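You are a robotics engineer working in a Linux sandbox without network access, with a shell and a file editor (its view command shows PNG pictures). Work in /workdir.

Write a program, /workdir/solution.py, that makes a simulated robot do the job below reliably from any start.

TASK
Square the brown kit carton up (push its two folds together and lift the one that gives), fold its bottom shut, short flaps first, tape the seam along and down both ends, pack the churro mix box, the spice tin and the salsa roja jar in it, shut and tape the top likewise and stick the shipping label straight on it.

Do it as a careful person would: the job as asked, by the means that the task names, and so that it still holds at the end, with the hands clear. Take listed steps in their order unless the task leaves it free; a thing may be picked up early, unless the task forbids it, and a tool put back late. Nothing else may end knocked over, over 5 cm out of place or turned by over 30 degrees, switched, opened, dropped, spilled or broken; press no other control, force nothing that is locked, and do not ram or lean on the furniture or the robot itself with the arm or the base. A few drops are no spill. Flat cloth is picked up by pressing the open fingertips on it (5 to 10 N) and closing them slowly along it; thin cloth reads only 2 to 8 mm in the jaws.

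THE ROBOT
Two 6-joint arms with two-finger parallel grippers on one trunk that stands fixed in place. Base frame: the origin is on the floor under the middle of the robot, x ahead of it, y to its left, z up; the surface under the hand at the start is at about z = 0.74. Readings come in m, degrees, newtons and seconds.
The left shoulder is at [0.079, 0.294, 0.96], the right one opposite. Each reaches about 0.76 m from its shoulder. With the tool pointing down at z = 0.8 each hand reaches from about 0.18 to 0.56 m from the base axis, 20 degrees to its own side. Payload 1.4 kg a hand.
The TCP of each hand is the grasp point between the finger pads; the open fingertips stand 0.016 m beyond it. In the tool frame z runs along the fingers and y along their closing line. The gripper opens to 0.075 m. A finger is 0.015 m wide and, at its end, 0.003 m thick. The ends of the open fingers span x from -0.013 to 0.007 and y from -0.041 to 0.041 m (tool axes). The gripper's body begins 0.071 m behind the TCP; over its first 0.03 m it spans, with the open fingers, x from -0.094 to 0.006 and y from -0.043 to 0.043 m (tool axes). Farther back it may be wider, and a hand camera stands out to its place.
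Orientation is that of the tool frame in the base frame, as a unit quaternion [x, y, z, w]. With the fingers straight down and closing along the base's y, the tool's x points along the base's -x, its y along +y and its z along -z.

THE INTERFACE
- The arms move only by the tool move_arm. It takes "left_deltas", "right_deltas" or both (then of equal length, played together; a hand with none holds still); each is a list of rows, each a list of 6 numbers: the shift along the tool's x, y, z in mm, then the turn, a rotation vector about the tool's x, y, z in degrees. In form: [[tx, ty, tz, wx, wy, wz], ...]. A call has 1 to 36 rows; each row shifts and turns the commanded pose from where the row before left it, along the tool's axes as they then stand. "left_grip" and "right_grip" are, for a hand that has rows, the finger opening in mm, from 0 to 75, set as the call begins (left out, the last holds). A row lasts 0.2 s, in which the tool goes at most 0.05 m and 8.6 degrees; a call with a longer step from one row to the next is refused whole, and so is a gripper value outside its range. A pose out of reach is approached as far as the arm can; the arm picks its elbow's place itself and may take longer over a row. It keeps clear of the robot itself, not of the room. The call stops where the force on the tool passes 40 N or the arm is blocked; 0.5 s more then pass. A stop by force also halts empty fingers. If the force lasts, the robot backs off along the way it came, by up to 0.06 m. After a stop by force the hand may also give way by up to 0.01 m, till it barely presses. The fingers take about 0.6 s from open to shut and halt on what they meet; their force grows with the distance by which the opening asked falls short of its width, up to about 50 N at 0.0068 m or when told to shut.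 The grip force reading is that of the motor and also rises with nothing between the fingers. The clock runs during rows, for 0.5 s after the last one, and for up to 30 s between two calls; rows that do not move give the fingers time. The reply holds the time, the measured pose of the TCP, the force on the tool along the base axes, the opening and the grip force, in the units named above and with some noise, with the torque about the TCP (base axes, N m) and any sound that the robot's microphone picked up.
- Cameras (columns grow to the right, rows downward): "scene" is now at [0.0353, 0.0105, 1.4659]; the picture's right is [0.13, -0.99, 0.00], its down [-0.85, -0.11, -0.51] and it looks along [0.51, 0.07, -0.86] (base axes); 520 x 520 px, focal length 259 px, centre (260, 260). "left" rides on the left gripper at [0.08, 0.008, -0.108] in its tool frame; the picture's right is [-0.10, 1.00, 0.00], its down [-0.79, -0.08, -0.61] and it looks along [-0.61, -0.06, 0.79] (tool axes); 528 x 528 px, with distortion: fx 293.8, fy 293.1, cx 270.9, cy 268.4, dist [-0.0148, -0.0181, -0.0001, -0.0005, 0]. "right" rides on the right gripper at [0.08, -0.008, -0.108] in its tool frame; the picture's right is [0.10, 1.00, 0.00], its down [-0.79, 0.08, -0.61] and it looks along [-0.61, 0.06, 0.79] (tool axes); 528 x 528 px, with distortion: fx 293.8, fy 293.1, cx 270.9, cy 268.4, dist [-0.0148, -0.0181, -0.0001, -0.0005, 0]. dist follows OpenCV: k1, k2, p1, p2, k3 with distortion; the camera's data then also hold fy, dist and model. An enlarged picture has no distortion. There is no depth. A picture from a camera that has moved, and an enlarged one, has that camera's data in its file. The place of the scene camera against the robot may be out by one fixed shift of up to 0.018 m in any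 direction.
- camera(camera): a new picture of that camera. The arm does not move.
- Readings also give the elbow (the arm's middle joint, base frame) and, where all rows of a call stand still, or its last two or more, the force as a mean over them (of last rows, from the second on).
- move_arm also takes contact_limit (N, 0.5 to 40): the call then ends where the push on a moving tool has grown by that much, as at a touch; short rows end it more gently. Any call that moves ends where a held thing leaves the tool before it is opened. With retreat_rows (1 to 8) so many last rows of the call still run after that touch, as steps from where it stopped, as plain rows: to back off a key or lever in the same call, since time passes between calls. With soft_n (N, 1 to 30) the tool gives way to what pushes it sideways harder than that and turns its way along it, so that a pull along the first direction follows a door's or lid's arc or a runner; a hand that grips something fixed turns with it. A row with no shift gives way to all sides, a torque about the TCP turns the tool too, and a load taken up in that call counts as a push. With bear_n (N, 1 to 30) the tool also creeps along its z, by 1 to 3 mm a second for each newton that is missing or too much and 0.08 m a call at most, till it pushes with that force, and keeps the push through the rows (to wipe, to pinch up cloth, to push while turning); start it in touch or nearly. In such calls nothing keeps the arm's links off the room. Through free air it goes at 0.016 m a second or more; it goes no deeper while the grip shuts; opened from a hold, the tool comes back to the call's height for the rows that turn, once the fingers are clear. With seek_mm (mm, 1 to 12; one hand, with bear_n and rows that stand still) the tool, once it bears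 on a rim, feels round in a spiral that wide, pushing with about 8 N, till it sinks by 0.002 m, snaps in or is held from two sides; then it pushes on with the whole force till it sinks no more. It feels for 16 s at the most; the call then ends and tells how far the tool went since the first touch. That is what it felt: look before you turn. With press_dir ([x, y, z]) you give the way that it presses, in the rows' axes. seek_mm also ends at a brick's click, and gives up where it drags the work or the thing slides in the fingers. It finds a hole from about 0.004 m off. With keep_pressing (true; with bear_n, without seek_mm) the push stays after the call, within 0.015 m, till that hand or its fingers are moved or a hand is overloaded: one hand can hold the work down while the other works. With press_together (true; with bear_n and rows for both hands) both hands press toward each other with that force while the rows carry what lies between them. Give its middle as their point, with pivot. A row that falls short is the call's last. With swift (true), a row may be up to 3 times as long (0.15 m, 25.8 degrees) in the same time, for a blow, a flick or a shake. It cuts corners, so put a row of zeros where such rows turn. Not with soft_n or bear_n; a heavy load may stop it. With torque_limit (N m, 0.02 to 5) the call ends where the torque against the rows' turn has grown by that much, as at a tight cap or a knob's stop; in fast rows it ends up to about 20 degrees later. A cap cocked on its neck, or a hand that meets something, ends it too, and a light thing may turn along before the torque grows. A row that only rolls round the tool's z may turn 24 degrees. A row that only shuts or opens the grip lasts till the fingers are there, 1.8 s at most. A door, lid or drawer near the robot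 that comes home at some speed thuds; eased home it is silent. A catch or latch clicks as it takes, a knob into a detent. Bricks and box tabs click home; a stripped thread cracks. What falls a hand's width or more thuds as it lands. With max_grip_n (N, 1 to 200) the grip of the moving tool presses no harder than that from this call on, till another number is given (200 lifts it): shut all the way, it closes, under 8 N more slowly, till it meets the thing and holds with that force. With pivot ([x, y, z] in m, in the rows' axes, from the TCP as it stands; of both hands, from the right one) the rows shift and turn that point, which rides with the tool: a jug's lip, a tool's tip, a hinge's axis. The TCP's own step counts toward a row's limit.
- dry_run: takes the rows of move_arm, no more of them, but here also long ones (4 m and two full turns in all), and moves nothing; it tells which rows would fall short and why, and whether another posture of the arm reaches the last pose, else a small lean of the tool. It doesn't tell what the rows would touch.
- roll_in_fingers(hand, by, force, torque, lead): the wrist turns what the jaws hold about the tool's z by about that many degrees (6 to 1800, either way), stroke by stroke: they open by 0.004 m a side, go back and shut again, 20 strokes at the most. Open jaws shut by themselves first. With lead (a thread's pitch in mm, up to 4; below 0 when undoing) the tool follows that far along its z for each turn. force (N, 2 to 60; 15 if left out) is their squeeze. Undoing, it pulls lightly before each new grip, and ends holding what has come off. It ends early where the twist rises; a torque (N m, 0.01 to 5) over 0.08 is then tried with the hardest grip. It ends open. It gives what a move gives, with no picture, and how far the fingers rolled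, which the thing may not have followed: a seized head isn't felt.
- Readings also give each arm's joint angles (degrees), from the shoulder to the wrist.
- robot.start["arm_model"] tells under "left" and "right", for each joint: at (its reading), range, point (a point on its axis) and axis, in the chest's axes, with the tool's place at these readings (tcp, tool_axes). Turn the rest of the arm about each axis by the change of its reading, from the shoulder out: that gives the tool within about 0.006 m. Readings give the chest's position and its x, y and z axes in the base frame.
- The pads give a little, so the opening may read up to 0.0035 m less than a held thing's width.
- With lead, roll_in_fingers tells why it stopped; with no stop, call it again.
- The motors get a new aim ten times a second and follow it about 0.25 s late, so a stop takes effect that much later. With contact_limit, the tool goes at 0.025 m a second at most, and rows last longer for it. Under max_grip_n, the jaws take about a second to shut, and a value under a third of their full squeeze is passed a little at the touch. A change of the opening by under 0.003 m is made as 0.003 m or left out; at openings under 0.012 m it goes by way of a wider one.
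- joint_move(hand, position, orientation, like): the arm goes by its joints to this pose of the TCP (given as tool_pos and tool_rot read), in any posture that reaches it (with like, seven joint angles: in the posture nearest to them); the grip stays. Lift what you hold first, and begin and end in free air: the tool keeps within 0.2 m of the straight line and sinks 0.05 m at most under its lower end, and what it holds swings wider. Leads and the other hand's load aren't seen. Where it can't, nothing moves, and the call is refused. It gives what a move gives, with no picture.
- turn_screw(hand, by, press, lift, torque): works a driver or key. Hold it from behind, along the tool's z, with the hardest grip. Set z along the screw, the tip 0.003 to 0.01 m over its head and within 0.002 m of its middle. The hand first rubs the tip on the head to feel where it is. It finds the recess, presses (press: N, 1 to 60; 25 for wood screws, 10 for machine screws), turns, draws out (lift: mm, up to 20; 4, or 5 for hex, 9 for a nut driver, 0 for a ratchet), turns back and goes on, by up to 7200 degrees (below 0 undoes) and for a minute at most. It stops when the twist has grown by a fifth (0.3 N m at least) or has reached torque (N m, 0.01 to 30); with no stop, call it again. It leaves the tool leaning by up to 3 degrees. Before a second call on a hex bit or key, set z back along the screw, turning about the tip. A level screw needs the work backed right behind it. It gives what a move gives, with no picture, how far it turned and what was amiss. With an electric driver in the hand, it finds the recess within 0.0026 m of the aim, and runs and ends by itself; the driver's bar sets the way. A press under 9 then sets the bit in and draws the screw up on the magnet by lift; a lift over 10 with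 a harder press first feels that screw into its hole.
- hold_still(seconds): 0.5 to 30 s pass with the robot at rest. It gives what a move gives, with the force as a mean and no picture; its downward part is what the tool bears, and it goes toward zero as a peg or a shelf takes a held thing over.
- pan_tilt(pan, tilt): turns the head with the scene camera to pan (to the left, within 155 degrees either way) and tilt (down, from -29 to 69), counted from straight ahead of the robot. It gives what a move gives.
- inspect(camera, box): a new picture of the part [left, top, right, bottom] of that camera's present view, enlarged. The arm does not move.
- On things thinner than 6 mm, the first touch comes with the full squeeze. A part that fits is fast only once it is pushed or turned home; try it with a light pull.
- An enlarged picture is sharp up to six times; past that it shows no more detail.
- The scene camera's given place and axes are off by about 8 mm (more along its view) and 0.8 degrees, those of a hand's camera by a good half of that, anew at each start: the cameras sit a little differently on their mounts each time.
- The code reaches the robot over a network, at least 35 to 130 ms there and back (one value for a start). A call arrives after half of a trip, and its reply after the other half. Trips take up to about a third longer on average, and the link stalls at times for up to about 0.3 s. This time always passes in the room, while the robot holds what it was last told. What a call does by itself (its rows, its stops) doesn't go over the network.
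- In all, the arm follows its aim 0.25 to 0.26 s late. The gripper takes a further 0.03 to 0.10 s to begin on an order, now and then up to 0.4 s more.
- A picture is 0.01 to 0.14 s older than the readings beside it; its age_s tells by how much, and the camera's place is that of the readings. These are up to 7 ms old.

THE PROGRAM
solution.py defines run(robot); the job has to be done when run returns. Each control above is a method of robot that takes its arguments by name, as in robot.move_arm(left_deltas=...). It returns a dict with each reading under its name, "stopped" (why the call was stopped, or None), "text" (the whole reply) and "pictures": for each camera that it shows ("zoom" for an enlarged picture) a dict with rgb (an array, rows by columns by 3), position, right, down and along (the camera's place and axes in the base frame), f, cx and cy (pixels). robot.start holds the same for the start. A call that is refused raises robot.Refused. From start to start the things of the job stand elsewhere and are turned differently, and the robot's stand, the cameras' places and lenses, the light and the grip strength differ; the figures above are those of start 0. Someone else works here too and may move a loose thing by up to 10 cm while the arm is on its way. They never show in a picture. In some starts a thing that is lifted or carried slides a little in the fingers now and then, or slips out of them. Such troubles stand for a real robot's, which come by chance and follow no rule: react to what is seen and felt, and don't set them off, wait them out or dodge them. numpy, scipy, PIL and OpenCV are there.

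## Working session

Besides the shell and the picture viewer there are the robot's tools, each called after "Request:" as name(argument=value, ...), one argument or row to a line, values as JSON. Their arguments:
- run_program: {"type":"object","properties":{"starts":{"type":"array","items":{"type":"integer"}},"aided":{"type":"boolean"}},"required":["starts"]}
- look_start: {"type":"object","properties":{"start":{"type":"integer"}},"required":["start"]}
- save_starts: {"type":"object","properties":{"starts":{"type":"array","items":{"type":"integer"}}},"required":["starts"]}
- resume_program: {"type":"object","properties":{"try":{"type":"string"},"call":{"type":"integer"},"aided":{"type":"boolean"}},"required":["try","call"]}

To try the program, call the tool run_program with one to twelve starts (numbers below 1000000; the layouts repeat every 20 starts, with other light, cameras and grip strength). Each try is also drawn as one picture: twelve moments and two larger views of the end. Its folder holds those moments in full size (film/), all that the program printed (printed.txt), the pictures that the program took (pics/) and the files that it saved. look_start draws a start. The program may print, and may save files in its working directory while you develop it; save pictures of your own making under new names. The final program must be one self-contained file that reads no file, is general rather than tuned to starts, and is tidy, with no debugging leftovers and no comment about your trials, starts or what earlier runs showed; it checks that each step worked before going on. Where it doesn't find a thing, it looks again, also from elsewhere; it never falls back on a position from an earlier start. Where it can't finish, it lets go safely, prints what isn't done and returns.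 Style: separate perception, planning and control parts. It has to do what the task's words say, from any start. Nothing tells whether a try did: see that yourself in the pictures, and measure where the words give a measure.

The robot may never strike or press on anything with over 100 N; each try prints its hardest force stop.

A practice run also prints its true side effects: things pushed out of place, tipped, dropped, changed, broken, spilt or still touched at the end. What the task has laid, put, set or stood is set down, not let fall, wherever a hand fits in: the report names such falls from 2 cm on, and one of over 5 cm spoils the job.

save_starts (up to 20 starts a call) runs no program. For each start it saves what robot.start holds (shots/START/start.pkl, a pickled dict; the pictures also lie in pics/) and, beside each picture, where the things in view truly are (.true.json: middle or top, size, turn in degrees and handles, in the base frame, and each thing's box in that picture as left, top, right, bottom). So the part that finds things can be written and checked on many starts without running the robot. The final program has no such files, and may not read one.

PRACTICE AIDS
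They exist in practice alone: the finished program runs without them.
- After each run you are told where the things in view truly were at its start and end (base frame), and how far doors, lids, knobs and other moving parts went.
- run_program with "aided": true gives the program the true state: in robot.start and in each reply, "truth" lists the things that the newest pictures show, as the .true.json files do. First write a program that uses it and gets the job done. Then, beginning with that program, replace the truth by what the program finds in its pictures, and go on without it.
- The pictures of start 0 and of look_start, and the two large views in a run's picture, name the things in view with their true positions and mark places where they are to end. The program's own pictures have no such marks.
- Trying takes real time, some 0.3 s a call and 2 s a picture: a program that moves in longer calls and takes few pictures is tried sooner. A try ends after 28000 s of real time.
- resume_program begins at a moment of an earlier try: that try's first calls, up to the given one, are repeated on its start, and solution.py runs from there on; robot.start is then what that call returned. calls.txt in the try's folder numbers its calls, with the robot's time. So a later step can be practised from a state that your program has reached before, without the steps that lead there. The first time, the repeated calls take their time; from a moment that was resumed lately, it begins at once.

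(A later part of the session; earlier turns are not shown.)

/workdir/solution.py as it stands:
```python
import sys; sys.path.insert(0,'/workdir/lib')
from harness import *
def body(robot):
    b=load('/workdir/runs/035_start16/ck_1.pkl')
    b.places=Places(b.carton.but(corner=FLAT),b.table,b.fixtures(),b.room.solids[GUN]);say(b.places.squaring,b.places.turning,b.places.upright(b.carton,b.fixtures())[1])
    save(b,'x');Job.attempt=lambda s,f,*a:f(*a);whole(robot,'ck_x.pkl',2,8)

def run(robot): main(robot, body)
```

```bash
cd /workdir; cat src/80_job.py; cat lib/harness.py; cat build.sh mk.sh dd
```

```text
# ======================================================================================
# Control: the steps of the job
# ======================================================================================

def in_step(steps):
    """From a list of aims for both hands to a list for each hand."""
    return {hand: [step[hand] for step in steps] for hand in HANDS}


def outer_tip(T, push, width):
    """The fingertip that trails when the hand at this pose pushes that way."""
    return fingertip(width, -np.sign(T[:3, 1] @ push) * (width > 0))


def effort(goals, start, turning=1 / 300):
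    """A cost for carrying a thing from its start to each goal."""
    turns = wrap(np.degrees(np.arctan2(goals[:, 1, 0], goals[:, 0, 0])) - azimuth(start[:3, 0]))
    return 2 * np.linalg.norm(goals[:, :3, 3] - start[:3, 3], axis=1) + turning * np.abs(turns)


class Job(Bench):
    def __init__(self, robot):
        super().__init__(robot)
        self.places = None
        self.creased = False  # whether the upper short flaps stay level

    def fixtures(self):
        return self.room.without("carton", GUN, *GOODS)

    def weight(self):
        return CARTON_WEIGHT + sum(WEIGHTS[name] for name in self.packed)

    # ---- making room ----

    def parking(self, name, swept):
        """Places for one of the goods outside the swept part; best are those that will do until it is packed."""
        start, packing = self.poses[name], Carton(self.places.packing, ON_BOTTOM)
        goals = free_places(name, start[:2, 3], self.table, self.room.without(name, "table"), swept)
        costs = effort(goals, start) - 4 * goals[:, 1, 3] + 2 * (self.places.late.room(name, goals) < .012)
        best = np.argsort(costs)[:400]
        goals, costs = goals[best], costs[best]
        if len(goals):
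            solids = self.room.without(name, "carton") + sheets(packing.faces())
            picks = packing_picks(name, goals, *plan_packing_grasps(packing, name, []), solids).max((1, 2))
            costs = costs - np.clip(picks, -.5, 1.2)
        return goals, costs

    def clear(self, swept):
        """Moves the goods out of the swept part of the table, in whichever order works, and the gun if need be."""
        failure = None
        for name in 2 * sorted(set(GOODS) - set(self.packed), key=lambda name: -self.poses[name][1, 3]):
            if swept.room(name, self.poses[name]) < .004:
                try:
                    plan_transfer(name, self.poses[name], *self.parking(name, swept), self.room.without(name))
                except Failure as error:
                    failure = error
                    continue
                self.carry(name, lambda: self.parking(name, swept))
        if any(swept.room(name, self.poses[name]) < -.012 for name in set(GOODS) - set(self.packed)):
            raise failure or Failure("the goods are in the way")
        if swept.hits(GUN, self.poses[GUN]):
            self.move_gun(swept)

    def handiness(self, poses):
        """The merit of taking the gun with the grasp for taping, at each of these poses."""
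        solids = self.room.without(GUN, "carton") + sheets(Carton(self.places.taping, ON_FLAPS).faces())
        return handling(RIGHT, poses, TAPING_GRASP[None], solids)[:, 0]

    def move_gun(self, swept):
        """Lays the gun clear of the swept part, and handy for taping if it can."""
        def choose():
            goals = free_places(GUN, self.poses[GUN][:2, 3], self.table, self.room.without(GUN, "table"), swept, .35)
            handy, room = self.handiness(goals), self.places.late.room(GUN, goals)
            return goals, effort(goals, self.poses[GUN]) + 1.5 * (handy < .4) - np.clip(handy, -2, .8) / 2 - 15 * np.minimum(room, .02)

        self.carry(GUN, choose, [RIGHT])

    def stage_gun(self):
        for _ in range(2):
            if self.handiness(self.poses[GUN][None])[0] < .15:
                self.move_gun(Swept(cartons=[self.carton, Carton(self.places.taping, ON_FLAPS)]))

    def return_gun(self):
        """Lays the gun where it was taken from, by way of another place if no one grasp suits both."""
        def choose():
            shifts = np.array(list(itertools.product((-.012, 0, .012), (-.012, 0, .012), (-6, 0, 6))))
            goals = [resting(GUN, *(place_of(home) + shift)) for shift in shifts]
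            stops = free_places(GUN, home[:2, 3], self.table, self.room.without(GUN, "table"), Swept(), .15)
            return np.array([*goals, *stops]), np.r_[np.abs(shifts) @ [15, 15, .03], 4 + 5 * effort(stops, home)]

        home = self.homes.get(GUN)
        for _ in range(4):
            if home is None or all(gap(self.poses[GUN] @ pose(point), home @ pose(point))[0] < .03 for point in (0 * X, ROLL)):
                return
            self.carry(GUN, choose, [RIGHT])
        raise Failure("the tape gun is not back in its place")

    # ---- squaring ----

    def slide_flat(self, goal):
        """Draws the flat carton to the goal under the fingertips."""
        rig = self.rig
        strokes, width = planned(*plan_sliding(self.carton, goal, self.table, self.room.without("carton")), "reach the flat carton")
        self.rest(*set(HANDS) - set(strokes))
        rig.travel({hand: shifted(poses[0], .03 * Z) for hand, poses in strokes.items()}, dict.fromkeys(strokes, width))
        self.expect_carton()
        for hand, poses in strokes.items():
            force = 5 * (.4 * unit(poses[-1][:3, 3] - poses[0][:3, 3]) - Z)
            strokes[hand] = [poses[0], Aim(poses[0], -5 * Z), *(Aim(T, force) for T in poses[1:]), poses[-1], shifted(poses[-1], .03 * Z)]
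        rig.stroke(strokes, speed=.08)
        self.note_carton(goal)
        self.rest(*strokes)
        self.see_carton()

    def square_up(self):
        """Makes room, brings the flat carton within reach of both hands and squares it."""
        if self.carton.corner > 76:
            return
        if self.places is None or self.carton.corner < 12 and self.carton.off(self.places.flat) > .03 < self.carton.off(self.places.squaring):
            self.places = Places(self.carton.but(corner=FLAT), self.table, self.fixtures(), self.room.solids[GUN])
        places = self.places
        self.clear(places.early)
        for slides in range(4):
            (styles, score), = plan_squaring([self.carton.place], self.table, self.room.without("carton"))
            near = self.carton.off(places.squaring) < .025 + .01 * slides and abs(self.carton.place[2] - places.squaring[2]) < 4 + 2 * slides
            if score > places.squaring_score - .4 * (1 + slides) and near or self.carton.corner > 12 and score > 0:
                return self.square(styles)
            self.slide_flat(Carton(places.squaring, corner=FLAT))
        raise Failure("the flat carton does not come to its place")

    def break_open(self, styles):
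        """Feels for the table beside both folds, pushes the carton against the left fingertip and lifts the right fold."""
        rig, carton = self.rig, self.carton
        floors = dict.fromkeys(HANDS, 0.)

        def on_floor(*steps):
            return in_step([{hand: Aim(shifted(aim.T, floors[hand] * Z), aim.force, aim.at) for hand, aim in step.items()} for step in steps])

        rig.travel({hand: aim.T for hand, aim in skidding(carton, styles, .014, .04).items()}, {LEFT: 0, RIGHT: SKID})
        self.expect_carton()
        for _ in range(2):
            rig.stroke(on_floor(skidding(carton, styles, .014, 0, 0, 2.5)), speed=.08)
            floors = {hand: np.clip(floors[hand] - rig.lag(hand)[2], -.012, .012) for hand in HANDS}
        along = carton.ground[:3, 0]
        carton = carton.but(place=carton.place - (.014 + rig.lag(LEFT) @ along) * along)
        self.note_carton(carton)
        steps = [skidding(carton, styles, 0, 0, push, 2.5) for push in (0, 5, 8, 13)]
        for step, up, push in zip(steps[2:], (.04, .05), (8, 13)):
            step[RIGHT] = fold_aim(carton, RIGHT, styles[RIGHT], .257, up, (-push, 0))
        rig.stroke(on_floor(*steps), speed=.04)

    def square(self, styles):
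        """Raises the right fold and bends the corners past square until they stay so."""
        rig = self.rig
        if self.carton.corner < 12:
            self.break_open(styles)
            carton = self.carton
        else:
            carton = self.carton
            rig.travel({hand: aim.T for hand, aim in raising(carton, styles, carton.corner, 0, .02).items()}, {LEFT: 0, RIGHT: SKID})
            rig.stroke(in_step([raising(carton, styles, carton.corner, 0)]), speed=.06)
        rig.stroke(in_step([raising(carton, styles, max(corner, carton.corner), push) for corner, push in ((35, 13), (50, 9))]), speed=.06)
        if np.linalg.norm(np.subtract(*(apply(rig.tool(hand), FOLD_TIPS[hand]) for hand in HANDS))) > .35:
            raise Failure("the carton did not open")
        rig.stroke(in_step([raising(carton, styles, *step) for step in ((70, 5), (90, 3), (112, 3), (130, 3))]), speed=.08)
        rig.pause(5)
        steps = [raising(carton, styles, corner, 0, .018) for corner in (115, 95, 70)]
        self.note_carton(Carton(carton.place))
        rig.stroke(in_step(steps + [{hand: backed(aim.T, .04) for hand, aim in steps[-1].items()}]), speed=.15)
        self.see_carton(*self.other_states())
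        if self.carton.corner <= 76:
            raise Failure("the carton does not stay square")

    # ---- turning ----

    def turn(self, goal, angle):
        """Takes the carton by its ends, rolls it about its length and sets it down at the goal."""
        rig, start = self.rig, self.carton
        poses, lengthwise, width = planned(*plan_turning(start, goal, angle, self.room.without("carton")), "turn the carton")
        squeeze = SQUEEZE + len(self.packed)

        def aims(k, off=0., push=0., lift=0.):
            return {hand: Aim(shifted(poses[hand][k], -SIDE[hand] * off * lengthwise[k]), SIDE[hand] * push * lengthwise[k] + lift * Z)
                    for hand in HANDS}

        rig.travel({hand: aim.T for hand, aim in aims(0, .025).items()}, {LEFT: width, RIGHT: 0})
        self.expect_carton()
        rig.stroke(in_step([aims(0), aims(0, 0, squeeze)]), speed=.06)
        if abs((rig.lag(LEFT) - rig.lag(RIGHT)) @ lengthwise[0]) > .022:
            raise Failure("the hands did not meet the carton's ends")
        rig.stroke(in_step([aims(k, 0, squeeze, self.weight() / 2) for k in range(1, len(lengthwise) - 1)] + [aims(-1, 0, squeeze)]), speed=.1)
        self.note_carton(goal)
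        rig.stroke(in_step([aims(-1), aims(-1, .03)]), speed=.08)
        if not self.see_carton(*[start.but(place=goal.place)] * bool(angle)) or self.carton.stance != goal.stance:
            raise Failure("the carton did not turn")

    def lead(self, goal, plan, force):
        """Takes the carton by a flap and leads it to the goal, with a force for its weight or friction."""
        rig, start = self.rig, self.carton
        hand, (*poses, entry, exit) = planned(*plan, "take the carton by a flap")
        self.rest(OTHER[hand])
        rig.travel({hand: entry}, {hand: LEADING_GAP})
        self.expect_carton()
        rig.stroke({hand: poses[:1]})
        rig.grip({hand: 0}, max_grip_n=200)
        rig.stroke({hand: [*(Aim(T, force) for T in poses[1:-1]), poses[-1]]}, speed=.1)
        self.note_carton(goal)
        rig.grip({hand: LEADING_GAP})
        rig.stroke({hand: [exit]}, speed=.2)
        if not self.see_carton(*[start.but(place=goal.place)] * (start.stance != goal.stance)) or self.carton.stance != goal.stance:
            raise Failure("the carton did not follow the hand")

    def shift(self, place, within=.02):
        """Slides the carton to a place, by a flap or else between both hands."""
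        for tries in range(3):
            if self.carton.off(place) > within + .008 * tries:
                goal = self.carton.but(place=place)
                plan = plan_leading(self.carton, goal, self.room.without("carton"))
                if plan[1] > -9 or self.carton.loose:
                    self.lead(goal, plan, self.weight() / 2 * unit(goal.T[:3, 3] - self.carton.T[:3, 3]))
                else:
                    self.turn(goal, 0)

    def roll_up(self, handy):
        """Stands the lying carton on its far end, after sliding it to the handy place if need be."""
        solids = self.room.without("carton")
        if self.places.upright(self.carton, solids)[1] < 0:
            self.shift(handy, .012)
        goal = self.places.upright(self.carton, solids)[0]
        self.lead(goal, plan_standing(self.carton, goal, solids), self.weight() * Z)

    def stand_up(self):
        """Stands the squared carton bottom up."""
        if self.carton.stance == LYING:
            self.square_up()
            self.roll_up(self.places.squaring + DRIFT)

    def turn_over(self):
        """Stands the carton on its taped bottom, in two quarter turns."""
        lying = Carton(self.places.turning, short=90, long=90)
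        if self.carton.stance == ON_FLAPS:
            self.clear(self.places.turning_over_sweep(self.fixtures(), self.room.solids[GUN]))
            if plan_turning(self.carton, lying, -90, self.room.without("carton"))[1] < .1:
                self.shift(lying.place, .012)
            self.turn(lying, -90)
        if self.carton.stance == LYING:
            self.roll_up(lying.place)

    # ---- folding and taping ----

    def fold(self, hand, poses, pushes, force, backing, widths):
        """Folds a flap under the outer finger with the force that it takes; `backing` aims the other hand against that."""
        rig, before = self.rig, [(0, 0.)]
        for k in range(1, len(poses)):
            steps = before + [(k, force)]
            rig.stroke({hand: [Aim(poses[n], f * (pushes[n] - .15 * Z), outer_tip(poses[0], pushes[0], widths[n])) for n, f in steps],
                        OTHER[hand]: [backing(-f * pushes[n] * [1, 1, 0]) for n, f in steps]}, speed=.1, openings={hand: widths[k]})
            if rig.lag(hand) @ pushes[k] > .028:
                raise Failure("a flap does not give")
            force, before = np.clip(force + .8 * rig.lacking(hand, pushes[k]), 3, 12), []
        return force

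    def crease_short_flaps(self):
        """Folds the right short flap most of the way while the left hand backs the carton, then the left one."""
        rig, widths = self.rig, np.full(5, FOLDING_GAP)
        poses, pushes = planned(*plan_creasing(self.carton, self.room.without("carton")), "fold the short flaps")
        tips = {hand: outer_tip(poses[hand][0], pushes[hand][0], FOLDING_GAP) for hand in HANDS}
        rig.travel({hand: poses[hand][-2] for hand in HANDS}, dict.fromkeys(HANDS, FOLDING_GAP))
        self.expect_carton()
        rig.stroke({LEFT: poses[LEFT][:1], RIGHT: poses[RIGHT][2:3]})
        self.note_carton(self.carton.but(short=CREASED))
        force = self.fold(RIGHT, poses[RIGHT][3:7], pushes[RIGHT][3:7], 4.5, lambda level: Aim(poses[LEFT][1], level, tips[LEFT]), widths)

        def holding(level):
< truncated lines 277-438 >
... level, legs in ((5, way[5:4:-1]), (2, way[4:1:-1]), (0, way[1::-1])):
            rig.stroke({LEFT: legs}, speed=.09)
            if rig.lag(LEFT)[2] < -.018:
                rig.stroke({LEFT: way[level + 1:]})
                raise Failure(f"the {name} does not go down into the carton")
        if not rig.holds(LEFT):
            raise Failure(f"the {name} has slipped out of the fingers")
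        self.packed[name] = resting_in(name, inv(self.carton.ground) @ rig.tool(LEFT) @ rig.loads[LEFT].T)
        rig.loads[LEFT] = None
        rig.grip({LEFT: gripped_width(name) + .012}, max_grip_n=200)
        rig.stroke({LEFT: way[1:]}, speed=.15)

    def stick_label(self):
        """Takes the label by its overhang, lays it along the seam and presses it on."""
        rig = self.rig

        def plan(carton):
            return plan_label(self.poses[LABEL], carton, self.room.without(LABEL, "carton"))

        if plan(self.carton)[1] < .35:
            self.shift(max(self.places.labelling, key=lambda place: plan(self.carton.but(place=place))[1]))
        self.rest(RIGHT)
        if not self.confirm(LABEL, [rig.view("scene", apply(self.poses[LABEL], CORNERS * .11))], self.poses[LABEL]):
            self.find(LABEL)
        pinch, held, spot, laying, taps = planned(*plan(self.carton), "stick the label on")
        rig.travel({LEFT: backed(self.poses[LABEL] @ pinch, .045)}, {LEFT: PINCH_GAP})
        pinch = self.poses[LABEL] @ pinch
        rig.settle(LEFT)
        rig.stroke({LEFT: [pinch]}, speed=.08)
        rig.grip({LEFT: 0}, wait=.6)
        del self.room.solids[LABEL]
        rig.stroke({LEFT: [shifted(pinch, .015 * Z), shifted(pinch, .07 * Z)]}, speed=.06)
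        rig.loads[LEFT] = Load(LABEL, held)
        rig.travel({LEFT: laying[0]})
        rig.stroke({LEFT: laying[1:]}, speed=.05)
        rig.loads[LEFT] = None
        rig.travel({RIGHT: shifted(taps[0], .03 * Z)}, {RIGHT: .04})
        rig.stroke({RIGHT: [taps[0], Aim(taps[0], -TAPPING * Z)]}, speed=.08)
        rig.grip({LEFT: .008})
        away = shifted(laying[-1], -.03 * spot[:3, 1])
        rig.stroke({LEFT: [away, shifted(away, .04 * Z)]}, speed=.05)
        self.rest(LEFT)
        for width in (.056, .016):
            rig.stroke({RIGHT: [shifted(rig.aims[RIGHT].T, .012 * Z)]}, openings={RIGHT: width})
            rig.stroke({RIGHT: [aim for T in taps for aim in (shifted(T, .01 * Z), T, Aim(T, -TAPPING * Z), Aim(T, -TAPPING * Z), shifted(T, .01 * Z))]})
            taps = taps[::-1]
        rig.stroke({RIGHT: [shifted(taps[0], .05 * Z)]})

    # ---- the whole job ----

    def other_states(self):
        """What else the carton may look like after a step that went amiss."""
        carton = self.carton
        if carton.stance == LYING and carton.loose:
            return [carton.but(corner=corner) for corner in (FLAT, 25, 45, 65, 90)] + [Carton(carton.place, ON_FLAPS)]
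        if carton.stance == LYING:
            return [Carton(carton.place, ON_BOTTOM), Carton(carton.place, ON_FLAPS, short=90, long=90)]
        states = [carton.but(short=short, long=long) for short, long in ((0, 0), (CREASED, 0), (60, 0), (90, 0), (90, (50, 0)), (90, 50), (90, 90))]
        if carton.loose:
            return states + [Carton(carton.place, corner=corner) for corner in (60, 90) if carton.short.max() < 20]
        return states + [Carton(carton.place, short=90, long=90)] * (not self.packed)

    def recover(self):
        self.let_go()
        if self.places:
            self.see_carton(*self.other_states())
        for name in sorted(self.lost):
            self.find(name)

    def attempt(self, step, *arguments):
        """Does a step, with a fresh look and a new beginning where it fails."""
        for left in (3, 2, 1, 0):
            try:
                if left < 3:
                    self.recover()
                return step(*arguments)
            except Failure:
                if not left:
                    raise

    def steps(self):
        return [("finding the things", self.survey), ("squaring the carton", self.square_up),
                ("standing it bottom up", self.stand_up), ("shutting and taping its bottom", self.seal),
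                ("turning it over", self.turn_over), *((f"packing the {name}", self.pack, name) for name in GOODS),
                ("shutting and taping its top", self.seal), ("sticking the label on", self.stick_label),
                ("putting the tape gun back", self.return_gun)]
"""dev harness: logging, checkpoints for resume"""
import os,re,sys,time,pickle,contextlib,traceback,glob
import numpy as np, cv2
from core import *
np.set_printoptions(precision=3,suppress=True,linewidth=200)
class Spy:
    def __init__(s,robot,n=0): s.r=robot;s.start=robot.start;s.Refused=robot.Refused;s.n=n;s.truth={};s.clock=0;s.see(robot.start)
    def see(s,rep):
        s.clock=rep.get('clock',s.clock)
        t=rep.get('truth') or []
        if isinstance(t,dict): t=t.get('things',[])
        for x in t: s.truth[x['name']]=x
    def __getattr__(s,name):
        f=getattr(s.r,name)
        def call(**k):
            try: rep=f(**k)
            finally: s.n+=1
            s.see(rep)
            if rep.get('stopped'): print('  !stopped',name,rep['stopped'])
            return rep
        return call
SPY=None;DRY=False
def start_no():
    m=re.search(r'start(\d+)',os.getcwd());return int(m.group(1)) if m else -1
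def say(*a): print(f'[{SPY.n} {SPY.clock:.0f}s]',*a)
def save(job,tag):
    r=job.rig.robot;job.rig.robot=None
    pickle.dump((job,SPY.n,SPY.truth),open(f'ck_{tag}.pkl','wb'));job.rig.robot=r
def load(path):
    job,SPY.n,SPY.truth=pickle.load(open(path,'rb'));job.rig.robot=SPY
    if not hasattr(job.rig,'routes'): job.rig.routes={h:[] for h in HANDS}
    if DRY:
        m=SPY.r;m.job=job;Bench.belief=lambda b:b.carton and b.carton.faces();rig=job.rig;m.T={h:rig.tool(h) for h in HANDS};m.th.update(job.poses);m.w=dict(rig.widths)
        for h,l in rig.loads.items(): m.held[h]=l and (l.name,l.T)
        rig.calibration=Calibration();rig.commanded=dict(m.T);rig.read(m.reply());rig.scene=m.start['pictures']['scene']
    elif 'left_tool_pos' in SPY.start: job.rig.read(SPY.start)
    return job
def snap(job,p,r=.2,tag=''):
    v=job.rig.view('scene',CORNERS*r*[1,1,.5]+p);cv2.imwrite(f'snap_{SPY.n:03d}{tag}.png',v.rgb[...,::-1]);return v
def tr(name,*keys):
    t=SPY.truth.get(name)
    return t and [t.get(k) for k in keys or ('centre','yaw','tilt')]
def flaps(end):
    return [SPY.truth.get(f'brown kit carton {w} {end} flap',{}).get('now') for w in WALLS]
def corner():
    for k,t in SPY.truth.items():
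        if 'left wall' in k: return t['now']
        if 'back wall' in k: return 180-t['now']
def main(robot,body):
    global SPY
    SPY=Spy(robot)
    with open('log.txt','w',buffering=1) as f, contextlib.redirect_stdout(f):
        try: body(SPY)
        except Exception: traceback.print_exc(limit=-4,file=f)
        say('end')
TRACE=None
def n0(v): return '['+' '.join('%.0f'%x if x is not None else '-' for x in v)+']'
def trace(job):
    """logs every move to trace.txt"""
    global TRACE,JOB
    JOB=job;keep_views()
    TRACE=open('trace.txt','a',buffering=1);send=Rig.send
    def logged(rig,commands,*a,**k):
        names=[f.name for f in traceback.extract_stack()[:-1] if f.name not in('send','logged','main','run','<module>')][-3:]
        try: send(rig,commands,*a,**k)
        finally:
            G=job.carton.ground[:3,:3] if job.carton else np.eye(3);t=''
            for h in commands:
                A=rig.aims[h];t+=f" {h[0].upper()} lag{n0((apply(rig.tool(h),A.at)-apply(A.T,A.at))@G*1e3)} F{n0(np.array(rig.reply[h+'_contact_force'])@G)} w{rig.widths[h]*1e3:.0f}"
            c=tr('brown kit carton');end='top' if job.carton and job.carton.stance==ON_BOTTOM else 'bottom'
            snd=' '.join(re.findall(r'[^.\n]*(?:heard|ound:|microphone)[^.\n]*',rig.reply['text']))
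            if c: t+=f" | {n0(np.array(c[0])*1e3)} {c[1]:.0f} {c[2]} c{corner() or 0:.0f} {n0(flaps(end))}"
            print(f"{SPY.n} {SPY.clock:.0f}s {'/'.join(names)}{t} {snd} {rig.reply['stopped'] or ''}",file=TRACE)
    Rig.send=logged
def hsnap(job,hand,tag='h'): cv2.imwrite(f'snap_{SPY.n+1:03d}{tag}.png',job.rig.view(hand).rgb[...,::-1])
def true_carton(job):
    t=tr('brown kit carton')
    if not t: return job.carton
    c=job.carton;yaw=c.place[2]+wrap(t[1]-c.place[2],180);p=np.array(t[0])[:2]
    n=heading(yaw+90)[:2];p=p+.077*n*np.sign((c.place[:2]-p)@n);return c.but(place=(p[0],p[1],yaw))
def true_gun(job):
    """corrects the load pose by the truth (gun not flat)"""
    rig=job.rig;g=SPY.truth['red tape gun'];T=rig.tool(RIGHT)@rig.loads[RIGHT].T;h,c=apply(inv(T),[g['handles'][0],g['centre']])
    a=unit([.094,.017,0]);b=unit(c-h);ax=np.cross(a,b);D=pose(h,turn(np.degrees(ax)));say('gun error',n0(h*1e3),n0(np.degrees(ax)));rig.loads[RIGHT].T=rig.loads[RIGHT].T@D
def look_at(hand,target,facing,solids,other,dist=(.45,.65)):
    r=np.random.default_rng(0);S=unit(r.normal(0,1,(20000,3)));S=S[(S@facing<-.25)&(S[:,2]<-.1)&(S[:,0]<.35)]
    P=np.array([placed(frame(s,unit(r.normal(0,1,3)))@frame(unit([-.7,0,.79]),X).T,EYE,target-r.uniform(*dist)*s) for s in S]);m=merit(hand,P[:,None],hand_balls(OPEN),solids,.03);P,S=P[m>.5],S[m>.5]
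    d=apart(arm_balls(hand,inverse(hand,P)[0],hand_balls(OPEN)),other);k=np.argmax(np.minimum(d,.05)*20-.5*np.abs(S@facing+.65));say('look',S[k],d[k]);return P[k]
def hzoom(job,hand,p,r):
    rig=job.rig
    if not hasattr(rig,'hv') or hand not in rig.hv: rig.hv={hand:rig.view(hand)}
    v=rig.hv[hand];v.readings=dict(rig.readings);v.T=rig.calibration.camera_pose(v);uv=v.project(np.array([p]))[0];d=np.linalg.norm(p-v.T[:3,3]);k=int(293*r/d);uv=np.clip(uv,k,527-k)
    pic=rig.robot.inspect(camera=hand,box=[int(uv[0]-k),int(uv[1]-k),int(uv[0]+k),int(uv[1]+k)])['pictures']['zoom'];cv2.imwrite(f'snap_{SPY.n:03d}h.png',pic['rgb'][...,::-1])
def watch(job):
    """logs the roller's steps"""
    for name in ('bear','glide','sight'):
        def wrapd(r,*a,f=getattr(Roller,name),name=name,**k):
            out=f(r,*a,**k);rig=r.rig;c=r.carton;G=rig.tool(RIGHT)@rig.loads[RIGHT].T;g=SPY.truth.get('red tape gun');t=''
            if g:
                tc=true_carton(job);h,m=np.array(g['handles'][0]),np.array(g['centre']);d=m-apply(G,[.094,.017,0]);t=n0(apply(inv(tc.lid),apply(G,ROLLER)+d+(d-(h-G[:3,3]))*1.4)*1e3)+' box'+n0((tc.place-c.place)*[1e3,1e3,1])
            say(name,np.round(a[-1] if name=='glide' else a,3),out,'at',n0(apply(inv(c.lid),apply(G,ROLLER)+r.error)*1e3),'true',t,'F',n0(rig.exerted(RIGHT)@c.lid[:3,:3]),'e',n0(r.error@c.lid[:3,:3]*1e3));return out
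        setattr(Roller,name,wrapd)
def ends(job):
    rig=job.rig;c=job.carton
    for h in HANDS:
        rig.travel({h:look_at(h,apply(c.lid,[-END*SIDE[h],0,-.02]),-SIDE[h]*c.lid[:3,0],job.room.without(),rig.body(OTHER[h]),(.25,.4))},{h:OPEN});hsnap(job,h,h[0]);job.rest(h)
    snap(job,c.lid[:3,3])

def keep_views():
    """saves each view with its pose and the truth, for offline vision work"""
    view=Rig.view
    def logged(rig,*a,**k):
        v=view(rig,*a,**k)
        if not DRY: pickle.dump((dict(camera=v.camera,T=v.T,K=v.K,dist=v.dist,mount=v.mount,readings=v.readings,clear=v.clear.astype(bool),png=cv2.imencode('.png',v.rgb)[1]),SPY.truth,
            [f.name for f in traceback.extract_stack()[:-1]][-4:],JOB and (JOB.carton,JOB.poses)),open(f'view_{SPY.n:03d}.pkl','wb'))
        return v
    Rig.view=logged
JOB=None
def get_view(path):
    d,truth,names,state=pickle.load(open(path,'rb'));K=d['K']
    v=View(d['camera'],dict(rgb=cv2.imdecode(d['png'],1),f=K[0,0],fy=K[1,1],cx=K[0,2],cy=K[1,2],dist=d['dist']),d['T'])
    v.clear=d['clear'].astype(np.float32);v.mount=d['mount'];v.readings=d['readings'];v.truth=truth;v.names=names;v.state=state;return v

TN={BOX:BOX,TIN:TIN,JAR:JAR,GUN:'red tape gun',LABEL:'shipping label'}
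def true_place(job):
    """true place of the carton in the program's convention, and its tilt"""
    t=tr('brown kit carton')
    if not t: return None
    if t[0][2]<.76: return np.array([*t[0][:2],t[1]])
    if job.carton.stance==LYING: return np.array([*t[0][:2],job.carton.place[2]+wrap(t[1]-job.carton.place[2],180)])
    return true_carton(job).place
def spy_on(job):
    """logs failures, sightings and picks"""
    def wrap_(cls,name,after):
        f=getattr(cls,name)
        def g(s,*a,**k):
            out=f(s,*a,**k);after(s,out,*a);return out
        setattr(cls,name,g)
    def sighted(b,out,*a):
        c,fit=out;t=true_place(b);who=[f.name for f in traceback.extract_stack()[:-2] if f.name not in('g','attempt','see_carton','main','body','run','<module>','h')][-2:]
        say(' see','/'.join(who),'%.2f'%fit,c.stance[:9],n0(c.place*[1e3,1e3,1]),'c%.0f'%c.corner,n0([*c.short,*c.long]),'err',t is not None and n0((c.place-t)*[1e3,1e3,1]),'c%.0f'%(corner() or 0),n0(flaps('top' if c.stance==ON_BOTTOM else 'bottom')))
        if 'expect_carton' in who and not DRY:
            for h in HANDS: b.rig.view(h)
    def confirmed(b,out,name,*a):
        t=SPY.truth.get(TN[name]);p=place_of(b.poses[name]) if name in b.poses else np.zeros(3)
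        say(' confirm',name[:5],out,n0(p*[1e3,1e3,1]),t and n0([*((p[:2]-(t['handles'][0] if name==GUN else t['centre'])[:2])*1e3),wrap(p[2]-t['yaw'],180)*(name!=JAR)]))
    wrap_(Bench,'sight_carton',sighted);wrap_(Bench,'confirm',confirmed);wrap_(Bench,'find',lambda b,o,n,*a:confirmed(b,'found',n))
    init=Failure.__init__
    def failed(e,*a):
        init(e,*a);who=[f.name for f in traceback.extract_stack()[:-1] if f.name not in('g','attempt','main','body','run','<module>','send','logged')][-4:]
        if who[-1]!='find_route': say('FAIL','/'.join(who),str(a[0])[:110])
    Failure.__init__=failed
def whole(robot,resume=None,first=0,last=99):
    Bench.belief=lambda b:b.carton and b.carton.faces()
    b=load(resume) if resume else Job(robot)
    trace(b);watch(b);spy_on(b)
    if DRY: robot.r.job=b
    try:
        for k,step in list(enumerate(b.steps()))[first:last]:
            b.attempt(*step[1:]);say('DONE',k,step[0]);save(b,str(k))
            if k in(3,8,9) and not DRY: snap(b,b.carton.lid[:3,3],.16)
    except Failure: traceback.print_exc(limit=-3,file=sys.stdout)
    if last==99:
        b.let_go()
        if GUN in b.homes: b.return_gun()
        b.let_go()
        if b.carton.stance==ON_BOTTOM and not DRY: ends(b)
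    return b
#!/bin/sh
/workdir/mk.sh
( echo "import sys; sys.path.insert(0,'/workdir/lib')"; echo "from harness import *"; cat $1; echo; echo "def run(robot): main(robot, body)" ) > /workdir/solution.py
#!/bin/sh
cat /workdir/src/[0-9]*.py > /workdir/lib/core.py
#!/bin/sh
# dry runs, two at a time; prints failures and totals
cd /workdir; ./build.sh ${SCRIPT:-dev/full.py}
printf '%s\n' "$@" | xargs -P2 -I{} sh -c 'timeout 400 python dry.py {} > /tmp/d{}.txt 2>&1'
for s in "$@"; do grep -E "${PAT:-^==|FAIL|Error|core.py|False \[|found}" /tmp/d$s.txt | cut -c1-170 | head -${N:-12}; done
```

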